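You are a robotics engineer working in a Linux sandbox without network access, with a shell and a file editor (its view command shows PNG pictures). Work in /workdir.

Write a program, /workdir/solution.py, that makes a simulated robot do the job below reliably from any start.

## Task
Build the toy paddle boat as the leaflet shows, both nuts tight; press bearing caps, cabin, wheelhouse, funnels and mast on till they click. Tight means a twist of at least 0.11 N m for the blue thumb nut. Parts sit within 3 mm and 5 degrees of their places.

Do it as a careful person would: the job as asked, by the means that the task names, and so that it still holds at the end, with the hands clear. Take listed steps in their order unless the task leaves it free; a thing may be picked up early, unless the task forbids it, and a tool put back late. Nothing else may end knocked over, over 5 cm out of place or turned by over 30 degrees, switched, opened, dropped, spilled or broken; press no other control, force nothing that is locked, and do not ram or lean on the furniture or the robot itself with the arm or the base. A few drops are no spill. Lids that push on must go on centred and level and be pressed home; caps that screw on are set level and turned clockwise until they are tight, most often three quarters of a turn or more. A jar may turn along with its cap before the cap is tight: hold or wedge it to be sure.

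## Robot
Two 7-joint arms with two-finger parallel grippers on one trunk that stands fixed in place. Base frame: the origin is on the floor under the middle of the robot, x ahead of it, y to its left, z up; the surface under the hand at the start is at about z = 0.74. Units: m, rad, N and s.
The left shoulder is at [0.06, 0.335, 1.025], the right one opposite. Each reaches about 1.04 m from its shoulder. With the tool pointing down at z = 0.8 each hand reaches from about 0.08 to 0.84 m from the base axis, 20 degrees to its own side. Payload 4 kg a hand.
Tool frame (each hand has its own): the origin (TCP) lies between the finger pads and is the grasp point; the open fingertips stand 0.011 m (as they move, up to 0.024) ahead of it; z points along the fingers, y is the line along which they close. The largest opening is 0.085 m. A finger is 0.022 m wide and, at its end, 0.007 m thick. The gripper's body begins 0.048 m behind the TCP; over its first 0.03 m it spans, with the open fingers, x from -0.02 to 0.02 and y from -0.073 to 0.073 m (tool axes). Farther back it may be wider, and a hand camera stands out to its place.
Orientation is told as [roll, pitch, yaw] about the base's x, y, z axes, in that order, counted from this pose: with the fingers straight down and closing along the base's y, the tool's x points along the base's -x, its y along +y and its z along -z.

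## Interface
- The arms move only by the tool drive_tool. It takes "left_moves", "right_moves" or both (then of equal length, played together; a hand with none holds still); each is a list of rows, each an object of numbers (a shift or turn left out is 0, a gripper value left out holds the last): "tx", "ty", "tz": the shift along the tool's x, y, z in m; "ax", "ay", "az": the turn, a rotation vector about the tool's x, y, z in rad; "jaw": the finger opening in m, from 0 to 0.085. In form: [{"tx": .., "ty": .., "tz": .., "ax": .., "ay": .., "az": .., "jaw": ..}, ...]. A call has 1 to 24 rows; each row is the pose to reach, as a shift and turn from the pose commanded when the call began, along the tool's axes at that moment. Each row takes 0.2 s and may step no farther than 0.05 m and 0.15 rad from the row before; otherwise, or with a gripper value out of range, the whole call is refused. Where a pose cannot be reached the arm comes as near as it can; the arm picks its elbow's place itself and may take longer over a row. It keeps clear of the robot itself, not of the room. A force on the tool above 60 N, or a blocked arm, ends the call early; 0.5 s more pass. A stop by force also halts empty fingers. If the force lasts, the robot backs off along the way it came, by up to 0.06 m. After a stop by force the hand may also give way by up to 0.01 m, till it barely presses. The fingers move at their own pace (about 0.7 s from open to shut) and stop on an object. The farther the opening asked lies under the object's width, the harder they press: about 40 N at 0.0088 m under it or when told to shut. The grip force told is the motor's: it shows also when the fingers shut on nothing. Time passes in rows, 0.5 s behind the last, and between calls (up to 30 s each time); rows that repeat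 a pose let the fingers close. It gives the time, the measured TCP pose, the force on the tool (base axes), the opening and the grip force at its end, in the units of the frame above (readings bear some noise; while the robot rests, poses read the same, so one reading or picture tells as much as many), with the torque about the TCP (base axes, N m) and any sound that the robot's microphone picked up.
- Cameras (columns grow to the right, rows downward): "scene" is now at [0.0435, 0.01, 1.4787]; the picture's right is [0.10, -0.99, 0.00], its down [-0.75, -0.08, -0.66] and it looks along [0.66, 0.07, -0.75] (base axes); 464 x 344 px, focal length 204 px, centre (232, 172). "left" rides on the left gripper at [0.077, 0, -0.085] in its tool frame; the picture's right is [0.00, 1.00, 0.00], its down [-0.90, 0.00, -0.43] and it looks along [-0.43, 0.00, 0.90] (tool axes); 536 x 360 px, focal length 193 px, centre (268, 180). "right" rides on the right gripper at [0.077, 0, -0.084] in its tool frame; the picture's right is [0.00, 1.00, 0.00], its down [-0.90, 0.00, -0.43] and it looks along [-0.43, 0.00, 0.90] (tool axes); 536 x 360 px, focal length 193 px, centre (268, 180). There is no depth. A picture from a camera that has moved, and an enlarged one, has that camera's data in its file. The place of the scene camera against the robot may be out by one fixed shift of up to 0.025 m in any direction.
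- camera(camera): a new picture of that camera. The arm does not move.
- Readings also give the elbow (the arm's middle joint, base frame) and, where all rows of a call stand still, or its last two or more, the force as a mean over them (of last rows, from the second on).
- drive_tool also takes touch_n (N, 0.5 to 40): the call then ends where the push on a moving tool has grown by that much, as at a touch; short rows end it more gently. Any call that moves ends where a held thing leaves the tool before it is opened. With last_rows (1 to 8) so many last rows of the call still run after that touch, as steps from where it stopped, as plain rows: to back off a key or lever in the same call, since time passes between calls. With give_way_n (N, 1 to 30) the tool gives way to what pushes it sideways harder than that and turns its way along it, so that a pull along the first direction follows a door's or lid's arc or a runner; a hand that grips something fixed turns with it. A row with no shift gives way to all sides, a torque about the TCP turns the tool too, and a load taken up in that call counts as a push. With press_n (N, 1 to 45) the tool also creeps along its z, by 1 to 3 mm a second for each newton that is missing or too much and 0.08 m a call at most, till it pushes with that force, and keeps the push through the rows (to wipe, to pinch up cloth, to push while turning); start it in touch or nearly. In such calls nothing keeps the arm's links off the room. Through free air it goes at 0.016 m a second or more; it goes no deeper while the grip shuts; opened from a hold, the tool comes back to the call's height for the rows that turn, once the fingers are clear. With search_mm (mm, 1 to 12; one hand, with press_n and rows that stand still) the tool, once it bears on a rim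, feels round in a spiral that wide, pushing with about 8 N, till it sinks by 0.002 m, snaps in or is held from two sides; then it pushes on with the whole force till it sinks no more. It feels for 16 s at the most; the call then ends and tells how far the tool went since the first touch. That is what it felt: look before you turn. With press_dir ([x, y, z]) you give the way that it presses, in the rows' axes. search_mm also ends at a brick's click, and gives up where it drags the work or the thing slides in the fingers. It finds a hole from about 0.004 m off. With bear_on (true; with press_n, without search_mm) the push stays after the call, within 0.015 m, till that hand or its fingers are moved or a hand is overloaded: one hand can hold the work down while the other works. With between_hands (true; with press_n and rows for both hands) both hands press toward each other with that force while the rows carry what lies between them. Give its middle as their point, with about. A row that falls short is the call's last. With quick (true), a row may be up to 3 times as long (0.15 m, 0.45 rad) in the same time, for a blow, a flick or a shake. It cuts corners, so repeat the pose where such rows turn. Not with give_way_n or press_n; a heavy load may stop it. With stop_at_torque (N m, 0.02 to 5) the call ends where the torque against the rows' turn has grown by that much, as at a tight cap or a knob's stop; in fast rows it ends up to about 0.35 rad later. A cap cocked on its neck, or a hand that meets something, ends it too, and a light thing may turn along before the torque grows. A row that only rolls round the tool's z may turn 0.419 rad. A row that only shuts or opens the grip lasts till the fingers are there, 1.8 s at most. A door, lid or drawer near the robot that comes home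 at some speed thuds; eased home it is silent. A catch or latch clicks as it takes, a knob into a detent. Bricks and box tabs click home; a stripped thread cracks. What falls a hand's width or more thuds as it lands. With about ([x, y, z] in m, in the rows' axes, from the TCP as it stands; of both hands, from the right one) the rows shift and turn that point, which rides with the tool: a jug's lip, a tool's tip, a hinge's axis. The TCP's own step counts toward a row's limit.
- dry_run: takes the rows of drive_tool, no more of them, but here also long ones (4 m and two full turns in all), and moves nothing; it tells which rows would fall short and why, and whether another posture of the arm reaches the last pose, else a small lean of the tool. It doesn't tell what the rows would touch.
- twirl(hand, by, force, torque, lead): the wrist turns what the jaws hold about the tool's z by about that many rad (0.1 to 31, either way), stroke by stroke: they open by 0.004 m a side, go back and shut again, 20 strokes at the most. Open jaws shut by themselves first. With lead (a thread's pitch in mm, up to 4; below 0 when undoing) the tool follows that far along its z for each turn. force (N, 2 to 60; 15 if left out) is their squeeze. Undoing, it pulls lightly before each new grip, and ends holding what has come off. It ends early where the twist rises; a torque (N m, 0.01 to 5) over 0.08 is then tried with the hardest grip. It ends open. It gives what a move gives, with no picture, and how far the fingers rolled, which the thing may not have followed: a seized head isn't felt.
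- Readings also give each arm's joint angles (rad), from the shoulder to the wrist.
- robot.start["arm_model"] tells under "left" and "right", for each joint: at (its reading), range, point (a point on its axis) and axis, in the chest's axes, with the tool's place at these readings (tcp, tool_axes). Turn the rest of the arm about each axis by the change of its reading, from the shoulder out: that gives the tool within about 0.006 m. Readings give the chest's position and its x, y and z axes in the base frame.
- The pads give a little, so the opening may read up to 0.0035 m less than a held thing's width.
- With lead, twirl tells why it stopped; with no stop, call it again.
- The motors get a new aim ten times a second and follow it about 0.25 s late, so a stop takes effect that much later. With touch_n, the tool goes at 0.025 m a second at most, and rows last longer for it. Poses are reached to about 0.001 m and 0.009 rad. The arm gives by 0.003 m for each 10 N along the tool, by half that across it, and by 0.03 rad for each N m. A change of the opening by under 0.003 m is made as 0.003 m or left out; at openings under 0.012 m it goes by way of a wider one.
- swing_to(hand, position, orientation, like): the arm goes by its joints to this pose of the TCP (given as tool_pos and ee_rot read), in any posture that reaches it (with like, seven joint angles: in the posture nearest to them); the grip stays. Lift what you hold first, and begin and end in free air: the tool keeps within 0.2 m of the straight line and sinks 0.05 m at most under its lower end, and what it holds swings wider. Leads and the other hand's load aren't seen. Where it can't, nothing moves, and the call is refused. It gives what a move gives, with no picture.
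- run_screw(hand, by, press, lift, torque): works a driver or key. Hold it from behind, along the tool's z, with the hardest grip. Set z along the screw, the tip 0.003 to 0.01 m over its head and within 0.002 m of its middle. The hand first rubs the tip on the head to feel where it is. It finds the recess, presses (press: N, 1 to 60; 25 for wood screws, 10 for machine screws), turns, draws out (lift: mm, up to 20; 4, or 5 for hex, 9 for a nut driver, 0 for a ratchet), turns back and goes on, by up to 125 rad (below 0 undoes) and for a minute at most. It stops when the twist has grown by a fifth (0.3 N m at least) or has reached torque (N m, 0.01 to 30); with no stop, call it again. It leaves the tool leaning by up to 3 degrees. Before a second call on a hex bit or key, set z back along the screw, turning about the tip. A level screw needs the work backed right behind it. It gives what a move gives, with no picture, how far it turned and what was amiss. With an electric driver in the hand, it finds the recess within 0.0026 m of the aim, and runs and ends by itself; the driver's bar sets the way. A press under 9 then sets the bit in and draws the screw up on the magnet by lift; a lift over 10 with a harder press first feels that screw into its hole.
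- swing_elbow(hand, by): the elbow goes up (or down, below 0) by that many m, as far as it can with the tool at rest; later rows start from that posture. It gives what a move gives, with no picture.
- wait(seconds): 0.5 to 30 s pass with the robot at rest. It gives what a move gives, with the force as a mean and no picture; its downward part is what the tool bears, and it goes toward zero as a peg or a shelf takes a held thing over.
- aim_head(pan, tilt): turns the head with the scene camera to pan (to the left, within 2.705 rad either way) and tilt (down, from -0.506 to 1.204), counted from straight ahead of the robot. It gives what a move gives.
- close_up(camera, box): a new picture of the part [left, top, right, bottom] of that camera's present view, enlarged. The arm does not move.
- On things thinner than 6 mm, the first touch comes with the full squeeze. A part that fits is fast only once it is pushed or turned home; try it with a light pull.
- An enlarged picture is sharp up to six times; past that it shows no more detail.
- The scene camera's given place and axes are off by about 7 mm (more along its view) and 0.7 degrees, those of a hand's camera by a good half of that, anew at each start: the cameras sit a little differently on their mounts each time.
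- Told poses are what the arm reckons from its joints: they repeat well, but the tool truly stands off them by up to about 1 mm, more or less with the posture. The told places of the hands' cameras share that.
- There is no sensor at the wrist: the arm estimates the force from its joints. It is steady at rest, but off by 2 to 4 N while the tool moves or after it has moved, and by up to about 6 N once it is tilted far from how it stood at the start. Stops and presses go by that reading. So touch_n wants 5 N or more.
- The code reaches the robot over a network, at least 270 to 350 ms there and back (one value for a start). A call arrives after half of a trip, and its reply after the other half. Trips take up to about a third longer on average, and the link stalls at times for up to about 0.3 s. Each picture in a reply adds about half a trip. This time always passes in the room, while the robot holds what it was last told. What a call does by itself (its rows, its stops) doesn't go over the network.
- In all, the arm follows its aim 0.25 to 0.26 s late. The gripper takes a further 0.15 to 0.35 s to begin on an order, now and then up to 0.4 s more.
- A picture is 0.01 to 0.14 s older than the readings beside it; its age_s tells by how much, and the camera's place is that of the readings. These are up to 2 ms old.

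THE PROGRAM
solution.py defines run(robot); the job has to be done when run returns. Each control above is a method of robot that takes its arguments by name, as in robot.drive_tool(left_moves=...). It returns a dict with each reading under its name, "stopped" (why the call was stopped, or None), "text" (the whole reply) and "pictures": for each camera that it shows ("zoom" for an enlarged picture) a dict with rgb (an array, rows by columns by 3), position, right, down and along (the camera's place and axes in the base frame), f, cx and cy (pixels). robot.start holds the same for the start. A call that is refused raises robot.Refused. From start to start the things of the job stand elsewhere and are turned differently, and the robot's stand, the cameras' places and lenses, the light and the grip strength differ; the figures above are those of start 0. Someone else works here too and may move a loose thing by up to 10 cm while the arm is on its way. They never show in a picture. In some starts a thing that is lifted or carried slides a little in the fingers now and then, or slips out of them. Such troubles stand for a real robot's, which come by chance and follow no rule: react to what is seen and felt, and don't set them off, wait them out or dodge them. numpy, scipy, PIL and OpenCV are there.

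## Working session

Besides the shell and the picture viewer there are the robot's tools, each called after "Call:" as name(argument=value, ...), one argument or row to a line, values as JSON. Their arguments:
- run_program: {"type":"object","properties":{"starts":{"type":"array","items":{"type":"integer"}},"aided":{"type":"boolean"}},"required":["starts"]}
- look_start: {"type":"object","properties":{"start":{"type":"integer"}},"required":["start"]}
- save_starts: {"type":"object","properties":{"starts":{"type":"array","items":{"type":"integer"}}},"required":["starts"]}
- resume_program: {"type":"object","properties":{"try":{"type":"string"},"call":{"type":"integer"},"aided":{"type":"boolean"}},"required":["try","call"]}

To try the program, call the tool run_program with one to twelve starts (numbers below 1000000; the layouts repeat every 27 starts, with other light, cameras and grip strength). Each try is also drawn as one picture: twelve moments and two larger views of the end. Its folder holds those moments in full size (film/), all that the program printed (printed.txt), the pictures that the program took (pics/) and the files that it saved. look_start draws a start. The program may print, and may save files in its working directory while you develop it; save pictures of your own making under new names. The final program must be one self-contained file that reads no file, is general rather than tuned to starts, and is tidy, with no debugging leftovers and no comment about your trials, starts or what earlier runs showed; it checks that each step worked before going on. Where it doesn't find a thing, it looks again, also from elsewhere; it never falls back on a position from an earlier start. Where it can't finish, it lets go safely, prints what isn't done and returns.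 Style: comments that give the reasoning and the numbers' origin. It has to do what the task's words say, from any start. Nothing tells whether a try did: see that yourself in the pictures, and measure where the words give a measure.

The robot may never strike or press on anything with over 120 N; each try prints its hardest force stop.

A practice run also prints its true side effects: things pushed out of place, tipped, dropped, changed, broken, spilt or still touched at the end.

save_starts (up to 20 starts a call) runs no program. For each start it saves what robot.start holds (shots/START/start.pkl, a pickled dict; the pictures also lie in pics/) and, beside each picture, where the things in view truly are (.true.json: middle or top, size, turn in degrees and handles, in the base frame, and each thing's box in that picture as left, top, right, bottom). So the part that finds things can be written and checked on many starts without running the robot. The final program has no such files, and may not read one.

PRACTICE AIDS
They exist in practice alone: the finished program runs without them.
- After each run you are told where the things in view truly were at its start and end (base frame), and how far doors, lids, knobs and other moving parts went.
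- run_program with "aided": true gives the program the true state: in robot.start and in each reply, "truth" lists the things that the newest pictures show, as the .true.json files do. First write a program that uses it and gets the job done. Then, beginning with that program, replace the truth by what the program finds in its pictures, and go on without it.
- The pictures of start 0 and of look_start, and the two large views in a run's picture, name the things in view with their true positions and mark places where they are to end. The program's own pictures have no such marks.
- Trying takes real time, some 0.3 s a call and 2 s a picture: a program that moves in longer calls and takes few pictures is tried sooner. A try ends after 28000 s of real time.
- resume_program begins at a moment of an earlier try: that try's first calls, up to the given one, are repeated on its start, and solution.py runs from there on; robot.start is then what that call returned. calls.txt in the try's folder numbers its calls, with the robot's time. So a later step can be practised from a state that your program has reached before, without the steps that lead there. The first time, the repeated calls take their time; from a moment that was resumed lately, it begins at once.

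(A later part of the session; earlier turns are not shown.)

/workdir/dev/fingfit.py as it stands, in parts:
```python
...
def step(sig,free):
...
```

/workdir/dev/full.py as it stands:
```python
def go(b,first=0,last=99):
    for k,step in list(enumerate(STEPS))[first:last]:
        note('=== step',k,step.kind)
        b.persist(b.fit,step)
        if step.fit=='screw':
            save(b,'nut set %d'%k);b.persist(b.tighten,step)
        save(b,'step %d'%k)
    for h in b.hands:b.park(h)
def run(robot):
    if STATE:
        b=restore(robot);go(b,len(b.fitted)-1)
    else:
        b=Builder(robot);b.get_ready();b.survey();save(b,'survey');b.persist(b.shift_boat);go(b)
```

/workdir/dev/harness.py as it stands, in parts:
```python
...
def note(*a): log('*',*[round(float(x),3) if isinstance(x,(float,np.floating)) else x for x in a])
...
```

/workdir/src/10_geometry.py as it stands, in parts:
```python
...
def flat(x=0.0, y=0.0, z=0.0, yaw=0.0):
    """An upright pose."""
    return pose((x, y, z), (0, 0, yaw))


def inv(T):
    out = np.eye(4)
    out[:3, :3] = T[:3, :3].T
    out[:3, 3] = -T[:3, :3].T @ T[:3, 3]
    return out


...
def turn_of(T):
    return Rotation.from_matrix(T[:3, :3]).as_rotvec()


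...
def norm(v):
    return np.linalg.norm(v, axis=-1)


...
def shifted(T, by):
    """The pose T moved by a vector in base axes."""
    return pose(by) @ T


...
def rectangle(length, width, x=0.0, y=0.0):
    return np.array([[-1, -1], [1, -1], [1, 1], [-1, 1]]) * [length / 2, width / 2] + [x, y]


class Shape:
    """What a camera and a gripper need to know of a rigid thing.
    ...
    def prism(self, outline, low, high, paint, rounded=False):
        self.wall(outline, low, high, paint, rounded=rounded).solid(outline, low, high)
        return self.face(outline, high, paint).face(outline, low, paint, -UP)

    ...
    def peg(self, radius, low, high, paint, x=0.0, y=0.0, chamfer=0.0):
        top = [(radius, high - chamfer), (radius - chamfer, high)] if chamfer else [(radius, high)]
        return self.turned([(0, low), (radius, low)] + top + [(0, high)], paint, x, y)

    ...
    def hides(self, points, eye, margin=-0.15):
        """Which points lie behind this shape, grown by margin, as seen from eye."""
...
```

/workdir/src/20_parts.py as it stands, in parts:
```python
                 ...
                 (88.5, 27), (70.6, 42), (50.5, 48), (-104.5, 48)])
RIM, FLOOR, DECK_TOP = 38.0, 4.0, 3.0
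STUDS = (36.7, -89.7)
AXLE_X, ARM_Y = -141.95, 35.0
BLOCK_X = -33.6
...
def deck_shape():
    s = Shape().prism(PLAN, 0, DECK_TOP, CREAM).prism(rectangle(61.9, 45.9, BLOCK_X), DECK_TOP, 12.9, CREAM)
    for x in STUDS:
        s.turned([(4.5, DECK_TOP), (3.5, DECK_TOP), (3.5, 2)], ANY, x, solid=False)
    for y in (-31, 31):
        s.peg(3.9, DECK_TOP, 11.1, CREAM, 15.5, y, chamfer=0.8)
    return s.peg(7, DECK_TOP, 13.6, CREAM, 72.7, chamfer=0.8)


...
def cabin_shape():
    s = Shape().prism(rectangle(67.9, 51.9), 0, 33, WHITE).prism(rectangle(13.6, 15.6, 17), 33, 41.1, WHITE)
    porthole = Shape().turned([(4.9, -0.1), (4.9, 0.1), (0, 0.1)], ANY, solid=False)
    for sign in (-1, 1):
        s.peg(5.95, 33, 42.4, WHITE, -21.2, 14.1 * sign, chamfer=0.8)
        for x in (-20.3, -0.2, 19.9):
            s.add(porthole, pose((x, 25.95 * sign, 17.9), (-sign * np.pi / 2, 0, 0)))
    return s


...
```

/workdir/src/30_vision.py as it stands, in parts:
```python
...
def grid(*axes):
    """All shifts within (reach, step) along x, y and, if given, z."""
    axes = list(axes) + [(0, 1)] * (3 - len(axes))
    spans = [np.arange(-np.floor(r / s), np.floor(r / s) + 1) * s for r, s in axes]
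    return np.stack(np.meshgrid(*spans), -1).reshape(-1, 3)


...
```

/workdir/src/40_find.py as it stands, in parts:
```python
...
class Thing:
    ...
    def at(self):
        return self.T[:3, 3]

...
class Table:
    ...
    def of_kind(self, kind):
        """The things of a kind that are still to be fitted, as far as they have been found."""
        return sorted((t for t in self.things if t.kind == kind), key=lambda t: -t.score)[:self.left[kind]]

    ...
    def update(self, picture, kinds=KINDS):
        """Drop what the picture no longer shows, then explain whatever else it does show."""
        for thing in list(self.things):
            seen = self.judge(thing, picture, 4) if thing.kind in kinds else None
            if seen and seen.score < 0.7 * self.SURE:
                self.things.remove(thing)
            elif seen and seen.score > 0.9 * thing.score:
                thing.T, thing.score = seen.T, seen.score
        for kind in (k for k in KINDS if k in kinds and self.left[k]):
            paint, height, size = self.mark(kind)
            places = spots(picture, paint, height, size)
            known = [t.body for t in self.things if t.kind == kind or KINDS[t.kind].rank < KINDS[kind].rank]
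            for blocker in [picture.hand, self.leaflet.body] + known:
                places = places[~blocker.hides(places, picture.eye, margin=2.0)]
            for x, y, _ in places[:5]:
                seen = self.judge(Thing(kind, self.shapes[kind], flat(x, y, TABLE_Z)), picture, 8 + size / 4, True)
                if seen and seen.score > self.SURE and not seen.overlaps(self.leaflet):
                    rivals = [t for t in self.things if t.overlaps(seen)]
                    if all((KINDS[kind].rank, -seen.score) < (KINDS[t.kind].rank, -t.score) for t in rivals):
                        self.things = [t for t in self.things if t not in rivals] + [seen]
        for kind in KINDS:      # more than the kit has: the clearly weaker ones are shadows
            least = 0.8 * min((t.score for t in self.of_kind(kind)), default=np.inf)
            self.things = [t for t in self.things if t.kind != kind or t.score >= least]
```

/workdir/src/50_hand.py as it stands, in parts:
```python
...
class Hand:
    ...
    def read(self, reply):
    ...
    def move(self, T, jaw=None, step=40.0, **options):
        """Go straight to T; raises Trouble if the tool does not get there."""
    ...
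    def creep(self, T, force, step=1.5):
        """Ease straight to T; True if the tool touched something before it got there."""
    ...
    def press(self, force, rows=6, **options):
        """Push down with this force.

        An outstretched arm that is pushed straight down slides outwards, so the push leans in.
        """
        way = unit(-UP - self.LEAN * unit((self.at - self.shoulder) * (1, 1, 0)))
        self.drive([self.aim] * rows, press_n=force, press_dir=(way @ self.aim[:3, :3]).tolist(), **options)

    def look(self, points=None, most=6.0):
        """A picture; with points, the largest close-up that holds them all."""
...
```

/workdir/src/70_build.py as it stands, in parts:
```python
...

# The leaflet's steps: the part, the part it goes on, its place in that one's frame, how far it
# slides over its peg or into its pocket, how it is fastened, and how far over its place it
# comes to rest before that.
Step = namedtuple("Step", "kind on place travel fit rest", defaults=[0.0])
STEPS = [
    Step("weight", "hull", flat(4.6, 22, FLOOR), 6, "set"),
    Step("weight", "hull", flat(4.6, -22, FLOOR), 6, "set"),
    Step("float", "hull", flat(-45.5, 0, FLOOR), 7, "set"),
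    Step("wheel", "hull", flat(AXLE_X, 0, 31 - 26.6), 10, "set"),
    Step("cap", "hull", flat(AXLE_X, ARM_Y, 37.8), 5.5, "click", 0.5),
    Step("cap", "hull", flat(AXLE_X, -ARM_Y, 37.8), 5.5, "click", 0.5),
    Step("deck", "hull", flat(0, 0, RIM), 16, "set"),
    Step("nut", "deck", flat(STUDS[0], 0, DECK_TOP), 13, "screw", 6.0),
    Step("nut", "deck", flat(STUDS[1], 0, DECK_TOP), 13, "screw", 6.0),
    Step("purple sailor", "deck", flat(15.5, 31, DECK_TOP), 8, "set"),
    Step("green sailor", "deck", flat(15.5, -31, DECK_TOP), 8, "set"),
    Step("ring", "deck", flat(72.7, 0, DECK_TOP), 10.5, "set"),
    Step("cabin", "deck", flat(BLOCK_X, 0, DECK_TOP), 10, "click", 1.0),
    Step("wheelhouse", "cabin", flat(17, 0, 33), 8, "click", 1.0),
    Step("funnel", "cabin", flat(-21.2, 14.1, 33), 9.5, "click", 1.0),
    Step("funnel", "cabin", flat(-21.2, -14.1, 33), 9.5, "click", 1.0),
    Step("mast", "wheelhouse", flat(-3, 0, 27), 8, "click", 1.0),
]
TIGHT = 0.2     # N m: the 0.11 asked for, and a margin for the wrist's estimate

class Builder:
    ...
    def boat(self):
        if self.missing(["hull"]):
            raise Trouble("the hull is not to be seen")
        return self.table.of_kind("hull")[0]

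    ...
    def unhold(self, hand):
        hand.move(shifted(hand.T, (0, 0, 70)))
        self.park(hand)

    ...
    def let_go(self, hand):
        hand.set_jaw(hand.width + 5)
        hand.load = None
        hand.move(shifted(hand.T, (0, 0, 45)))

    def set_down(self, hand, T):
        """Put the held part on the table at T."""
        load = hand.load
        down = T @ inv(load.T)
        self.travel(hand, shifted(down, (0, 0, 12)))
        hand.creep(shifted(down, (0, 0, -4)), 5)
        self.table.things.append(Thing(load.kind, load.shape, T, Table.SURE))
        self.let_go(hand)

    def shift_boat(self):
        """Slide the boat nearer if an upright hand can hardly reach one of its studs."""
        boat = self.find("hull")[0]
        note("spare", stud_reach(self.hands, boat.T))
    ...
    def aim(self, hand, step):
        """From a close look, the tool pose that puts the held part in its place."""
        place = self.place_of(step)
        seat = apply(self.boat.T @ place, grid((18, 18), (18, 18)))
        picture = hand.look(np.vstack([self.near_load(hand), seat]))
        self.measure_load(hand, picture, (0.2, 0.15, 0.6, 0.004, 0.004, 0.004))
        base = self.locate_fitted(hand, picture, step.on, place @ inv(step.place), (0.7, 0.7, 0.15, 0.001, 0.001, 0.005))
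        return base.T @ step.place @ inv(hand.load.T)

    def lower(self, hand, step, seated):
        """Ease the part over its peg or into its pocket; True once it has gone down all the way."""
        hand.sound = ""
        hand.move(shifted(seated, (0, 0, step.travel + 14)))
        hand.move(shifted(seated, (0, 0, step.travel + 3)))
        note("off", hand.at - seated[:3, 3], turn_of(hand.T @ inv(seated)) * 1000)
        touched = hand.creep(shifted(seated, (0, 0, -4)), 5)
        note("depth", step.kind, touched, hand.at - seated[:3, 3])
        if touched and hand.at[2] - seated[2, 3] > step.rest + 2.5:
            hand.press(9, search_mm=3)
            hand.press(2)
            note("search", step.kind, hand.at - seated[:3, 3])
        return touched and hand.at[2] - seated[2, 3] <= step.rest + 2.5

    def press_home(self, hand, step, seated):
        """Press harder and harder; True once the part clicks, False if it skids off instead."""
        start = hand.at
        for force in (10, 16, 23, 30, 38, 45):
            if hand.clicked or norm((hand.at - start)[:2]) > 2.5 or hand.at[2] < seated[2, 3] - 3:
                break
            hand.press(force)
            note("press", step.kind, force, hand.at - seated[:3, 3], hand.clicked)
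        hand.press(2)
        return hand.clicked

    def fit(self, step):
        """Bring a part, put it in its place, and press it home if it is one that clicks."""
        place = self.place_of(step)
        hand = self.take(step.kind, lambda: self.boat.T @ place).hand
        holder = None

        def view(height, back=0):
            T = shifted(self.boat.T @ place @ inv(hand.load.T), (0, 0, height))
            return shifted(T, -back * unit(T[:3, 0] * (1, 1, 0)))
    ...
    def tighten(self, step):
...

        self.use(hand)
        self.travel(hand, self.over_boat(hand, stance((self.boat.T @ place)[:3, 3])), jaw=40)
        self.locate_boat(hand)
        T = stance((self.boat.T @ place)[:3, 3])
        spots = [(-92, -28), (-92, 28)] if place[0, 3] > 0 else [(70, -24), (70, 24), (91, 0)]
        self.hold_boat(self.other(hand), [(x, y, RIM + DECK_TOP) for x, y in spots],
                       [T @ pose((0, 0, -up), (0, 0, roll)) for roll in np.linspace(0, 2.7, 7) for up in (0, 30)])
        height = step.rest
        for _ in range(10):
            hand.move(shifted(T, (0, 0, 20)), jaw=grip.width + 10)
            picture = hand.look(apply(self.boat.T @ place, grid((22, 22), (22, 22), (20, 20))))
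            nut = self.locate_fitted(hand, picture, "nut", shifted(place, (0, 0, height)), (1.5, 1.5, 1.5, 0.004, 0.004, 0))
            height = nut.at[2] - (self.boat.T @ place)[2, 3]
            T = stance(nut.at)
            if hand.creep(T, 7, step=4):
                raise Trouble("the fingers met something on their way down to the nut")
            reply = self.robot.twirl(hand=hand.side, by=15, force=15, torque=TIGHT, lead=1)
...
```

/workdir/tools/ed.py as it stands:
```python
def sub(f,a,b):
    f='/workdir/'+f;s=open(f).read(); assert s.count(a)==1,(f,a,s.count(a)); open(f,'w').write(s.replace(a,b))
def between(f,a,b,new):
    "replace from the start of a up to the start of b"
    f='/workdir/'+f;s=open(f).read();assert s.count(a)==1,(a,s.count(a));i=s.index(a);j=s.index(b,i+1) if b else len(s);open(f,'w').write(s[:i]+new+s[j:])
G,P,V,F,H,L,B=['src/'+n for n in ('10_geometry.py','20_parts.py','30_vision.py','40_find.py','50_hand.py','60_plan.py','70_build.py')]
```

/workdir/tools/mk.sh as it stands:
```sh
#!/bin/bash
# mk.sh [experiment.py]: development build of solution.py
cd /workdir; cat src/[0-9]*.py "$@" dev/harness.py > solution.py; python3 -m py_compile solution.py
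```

View /workdir/view/a.png

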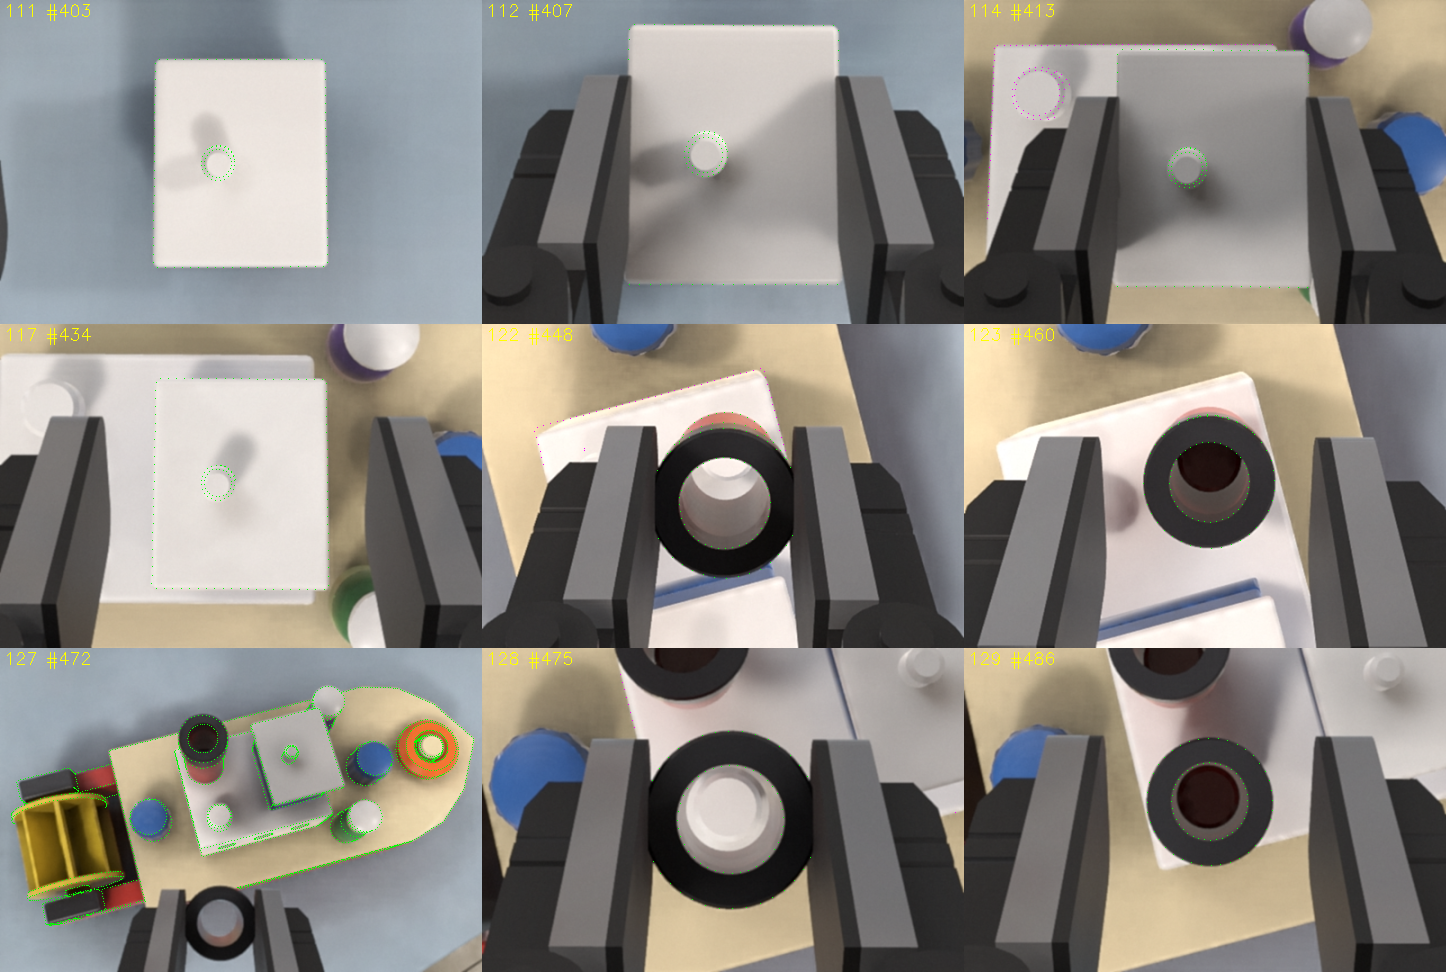

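```bash
cd /workdir && cat dev/off.py dev/tfind.py; cp -r src /tmp/src_v2; python3 - <<'E'
exec(open('tools/ed.py').read())
sub(P,"RIM, FLOOR, DECK_TOP = 38.0, 4.0, 3.0","RIM, FLOOR, DECK_TOP, CABIN_TOP = 38.0, 4.0, 3.7, 34.0")
sub(P,"DECK_TOP, 12.9, CREAM)","DECK_TOP, 13.6, CREAM)")
sub(P,"(3.5, 2)]","(3.5, 2.7)]")
sub(P,"DECK_TOP, 11.1, CREAM","DECK_TOP, 11.8, CREAM")
sub(P,"DECK_TOP, 13.6, CREAM, 72.7","DECK_TOP, 14.5, CREAM, 72.7")
sub(P,"s = Shape().prism(rectangle(67.9, 51.9), 0, 33, WHITE).prism(rectangle(13.6, 15.6, 17), 33, 41.1, WHITE)","s = Shape().prism(rectangle(67.9, 51.9), 0, CABIN_TOP, WHITE)\n    s.prism(rectangle(13.6, 15.6, 17), CABIN_TOP, 42, WHITE)")
sub(P,"s.peg(5.95, 33, 42.4,","s.peg(5.95, CABIN_TOP, 43,")
E
```

```text
# offline helpers: load the sources and saved pictures
import glob,pickle,json,time,sys
for _f in sorted(glob.glob('/workdir/src/[0-9]*.py')): exec(compile(open(_f).read(),_f,'exec'))
np.set_printoptions(precision=2,suppress=True,linewidth=200)
NAMES={'red boat hull':'hull','steel ballast weight':'weight','orange float block':'float','yellow paddle wheel':'wheel','cream deck':'deck','green sailor':'green sailor','purple sailor':'purple sailor','orange life ring':'ring','black bearing cap':'cap','blue thumb nut':'nut','white cabin':'cabin','blue wheelhouse':'wheelhouse','red funnel':'funnel','yellow mast':'mast'}
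def pics(run):
    out=[]
    for s in pickle.load(open(f'/workdir/runs/{run}/shots.pkl','rb')):
        p=Picture(s,s['camera'],s['tool'],s['width']);p.side=s['hand'];p.truth=s['truth'];p.info=s;out.append(p)
    return out
def tpose(t):
    k=NAMES.get(t['name']) or ('mast' if 'mast' in t['name'] else None)
    if k is None: return None,None
    T=flat(t['centre'][0]*1e3,t['centre'][1]*1e3,740,np.radians(t['yaw']))
    if k=='hull':T=T@flat(27.5,0)
    if k=='wheelhouse':T=T@flat(-1,0)
    return k,T
def truths(run):
    out=[];other={}
    for n,kw,r in pickle.load(open(f'/workdir/runs/{run}/calls.pkl','rb')):
        for t in r.get('truth') or []:
            if 'centre' not in t: continue
            k,T=tpose(t)
            if k is None: other[t['name']]=t;continue
            if not any(k==a and norm(T[:3,3]-b[:3,3])<5 for a,b in out): out.append((k,T))
    return out,other
def draw(p,items,sc=2,col=(0,255,0)):
    im=cv2.resize(np.clip(p.rgb,0,255).astype('u1'),None,fx=sc,fy=sc,interpolation=cv2.INTER_CUBIC)
    for it in items:
        sh,T=it[:2]
        for q in p.edges(SHAPES[sh] if isinstance(sh,str) else sh,T)[1]:
            x,y=((q+.5)*sc).astype(int);im[y,x]=it[2] if len(it)>2 else col
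    return im
def show(ims,cols,name='a'):
    h=max(i.shape[0] for i in ims);w=max(i.shape[1] for i in ims)
    ims=[np.pad(i,((0,h-i.shape[0]),(0,w-i.shape[1]),(0,0))) for i in ims]
    while len(ims)%cols: ims.append(ims[0]*0)
    cv2.imwrite(f'/workdir/view/{name}.png',np.vstack([np.hstack(ims[i:i+cols]) for i in range(0,len(ims),cols)])[:,:,::-1])
SURVEYS=[d.split('/')[-1] for d in sorted(glob.glob('/workdir/runs/01[12]_*'))]
exec(open('/workdir/dev/off.py').read())
import os
os.environ['OMP_NUM_THREADS']='1'
Table.SURE=float(sys.argv[1])
for run in SURVEYS[int(sys.argv[2]):int(sys.argv[3])]:
    P=pics(run);tr,_=truths(run);t=time.time()
    tb=Table(find_leaflet([P[4],P[9]]));t1=time.time()-t
    for i in (4,9): tb.update(P[i],('hull','deck'))
    for p in P[11:]:
        p.table_tint=P[4 if p.side=='left' else 9].table_tint;tb.update(p)
    out=[];used=set()
    for th in sorted(tb.things,key=lambda t:list(KINDS).index(t.kind)):
        m=[(norm(T[:2,3]-th.at[:2]),i,T) for i,(k,T) in enumerate(tr) if k==th.kind]
        m=min(m,key=lambda a:a[0]) if m else (99,-1,None)
        if m[0]<8 or (th.kind in("mast","funnel") and th.score>.4):
            used.add(m[1]);per=KINDS[th.kind][4];dy=(yaw_of(th.T)-yaw_of(m[2])+per/2)%per-per/2 if per else 0
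            out.append(f'{th.kind[:2]}:{th.score:.2f}'+(f'/{m[0]:.0f}mm' if 8>m[0]>2.5 else '')+(f'/{np.degrees(dy):.0f}deg' if abs(dy)>.06 else ''))
        else: out.append(f'?{th.kind}:{th.score:.2f}@{th.at[0]:.0f},{th.at[1]:.0f}')
    print(run[4:],f'{t1:.0f}s {time.time()-t:.0f}s',*out,'MISSED',[(k,T[:2,3]) for i,(k,T) in enumerate(tr) if i not in used],flush=True)
```

```bash
cd /workdir && python3 - <<'E'
exec(open('tools/ed.py').read())
between(B,"# The leaflet's steps","TIGHT = ",'''# The leaflet's steps: the part, the part it goes on, its place in that one's frame, how far it
# slides over its peg or into its pocket, and how it is fastened.
Step = namedtuple("Step", "kind on place travel fit")
STEPS = [
    Step("weight", "hull", flat(4.6, 22, FLOOR), 6, "set"),
    Step("weight", "hull", flat(4.6, -22, FLOOR), 6, "set"),
    Step("float", "hull", flat(-45.5, 0, FLOOR), 7, "set"),
    Step("wheel", "hull", flat(AXLE_X, 0, 31 - 26.6), 10, "set"),
    Step("cap", "hull", flat(AXLE_X, ARM_Y, 37.8), 5.5, "click"),
    Step("cap", "hull", flat(AXLE_X, -ARM_Y, 37.8), 5.5, "click"),
    Step("deck", "hull", flat(0, 0, RIM), 16, "set"),
    Step("nut", "deck", flat(STUDS[0], 0, DECK_TOP), 12.5, "screw"),
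    Step("nut", "deck", flat(STUDS[1], 0, DECK_TOP), 12.5, "screw"),
    Step("purple sailor", "deck", flat(15.5, 31, DECK_TOP), 8, "set"),
    Step("green sailor", "deck", flat(15.5, -31, DECK_TOP), 8, "set"),
    Step("ring", "deck", flat(72.7, 0, DECK_TOP), 11, "set"),
    Step("cabin", "deck", flat(BLOCK_X, 0, DECK_TOP), 10, "click"),
    Step("wheelhouse", "cabin", flat(17, 0, CABIN_TOP), 8, "click"),
    Step("funnel", "cabin", flat(-21.2, 14.1, CABIN_TOP), 9, "click"),
    Step("funnel", "cabin", flat(-21.2, -14.1, CABIN_TOP), 9, "click"),
    Step("mast", "wheelhouse", flat(-3, 0, 27), 8, "click"),
]
REST = {"set": 0.0, "click": 1.5, "screw": 6.0}     # how far over its place a part lies till it is fastened
''')
between(B,"    def lower(self","    def fit(self",'''    def lower(self, hand, step, seated):
        """Ease the part over its peg or into its pocket; True once it has gone down all the way."""
        hand.sound = ""
        hand.move(shifted(seated, (0, 0, step.travel + 14)))
        hand.move(shifted(seated, (0, 0, step.travel + 3)))
        note("off", hand.at - seated[:3, 3], turn_of(hand.T @ inv(seated)) * 1000)
        touched = hand.creep(shifted(seated, (0, 0, -4)), 5)
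        note("depth", step.kind, touched, hand.at - seated[:3, 3])
        limit = seated[2, 3] + REST[step.fit] + 2.3     # heights are good to 1 mm; a rim is 4 mm higher or more
        # A firmer push slides it off a chamfer. Only on a rim is it worth feeling round, for that
        # drags the light boat along.
        for options in ({}, {"search_mm": 3}):
            if touched and hand.at[2] > limit:
                hand.press(10, **options)
                note("search", step.kind, options, hand.at - seated[:3, 3])
        return touched and hand.at[2] <= limit

    def press_home(self, hand, step, seated):
        """Press harder and harder; True once the part clicks, False if it skids off instead."""
        start = hand.at
        for force in (14, 22, 30, 38, 45):
            if hand.clicked or norm((hand.at - start)[:2]) > 2.5 or hand.at[2] < seated[2, 3] - 3:
                break
            hand.press(force)
            note("press", step.kind, force, hand.at - seated[:3, 3], hand.clicked)
        hand.press(4)
        return hand.clicked

''')
sub(B,'''        self.let_go(hand)
        if holder:
            self.unhold(holder)
        place = shifted(place, (0, 0, step.rest)) if step.fit == "screw" else place
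''','''        self.boat.T = shifted(self.boat.T, (hand.at - seated[:3, 3]) * (1, 1, 0))     # it went along with the part
        self.let_go(hand)
        if holder:
            self.unhold(holder)
        place = shifted(place, (0, 0, REST["screw"] * (step.fit == "screw")))
''')
sub(B,"        height = step.rest\n","        height = REST[step.fit]\n")
sub(B,"grid((18, 18), (18, 18)))\n        picture = hand.look(np.vstack","grid((24, 24), (24, 24)))\n        picture = hand.look(np.vstack")
sub(F,"""            for blocker in [picture.hand, self.leaflet.body] + known:
                places = places[~blocker.hides(places, picture.eye, margin=2.0)]
""","""            for blocker in [picture.hand, self.leaflet.body] + known:
                places = places[~blocker.hides(places, picture.eye, margin=2.0)]
            for thing in self.of_kind(kind):    # a ring doesn't hide its own middle
                places = places[norm(places[:, :2] - thing.at[:2]) > size / 4]
""")
E
tools/mk.sh dev/full.py
```

```text
(no output)
```

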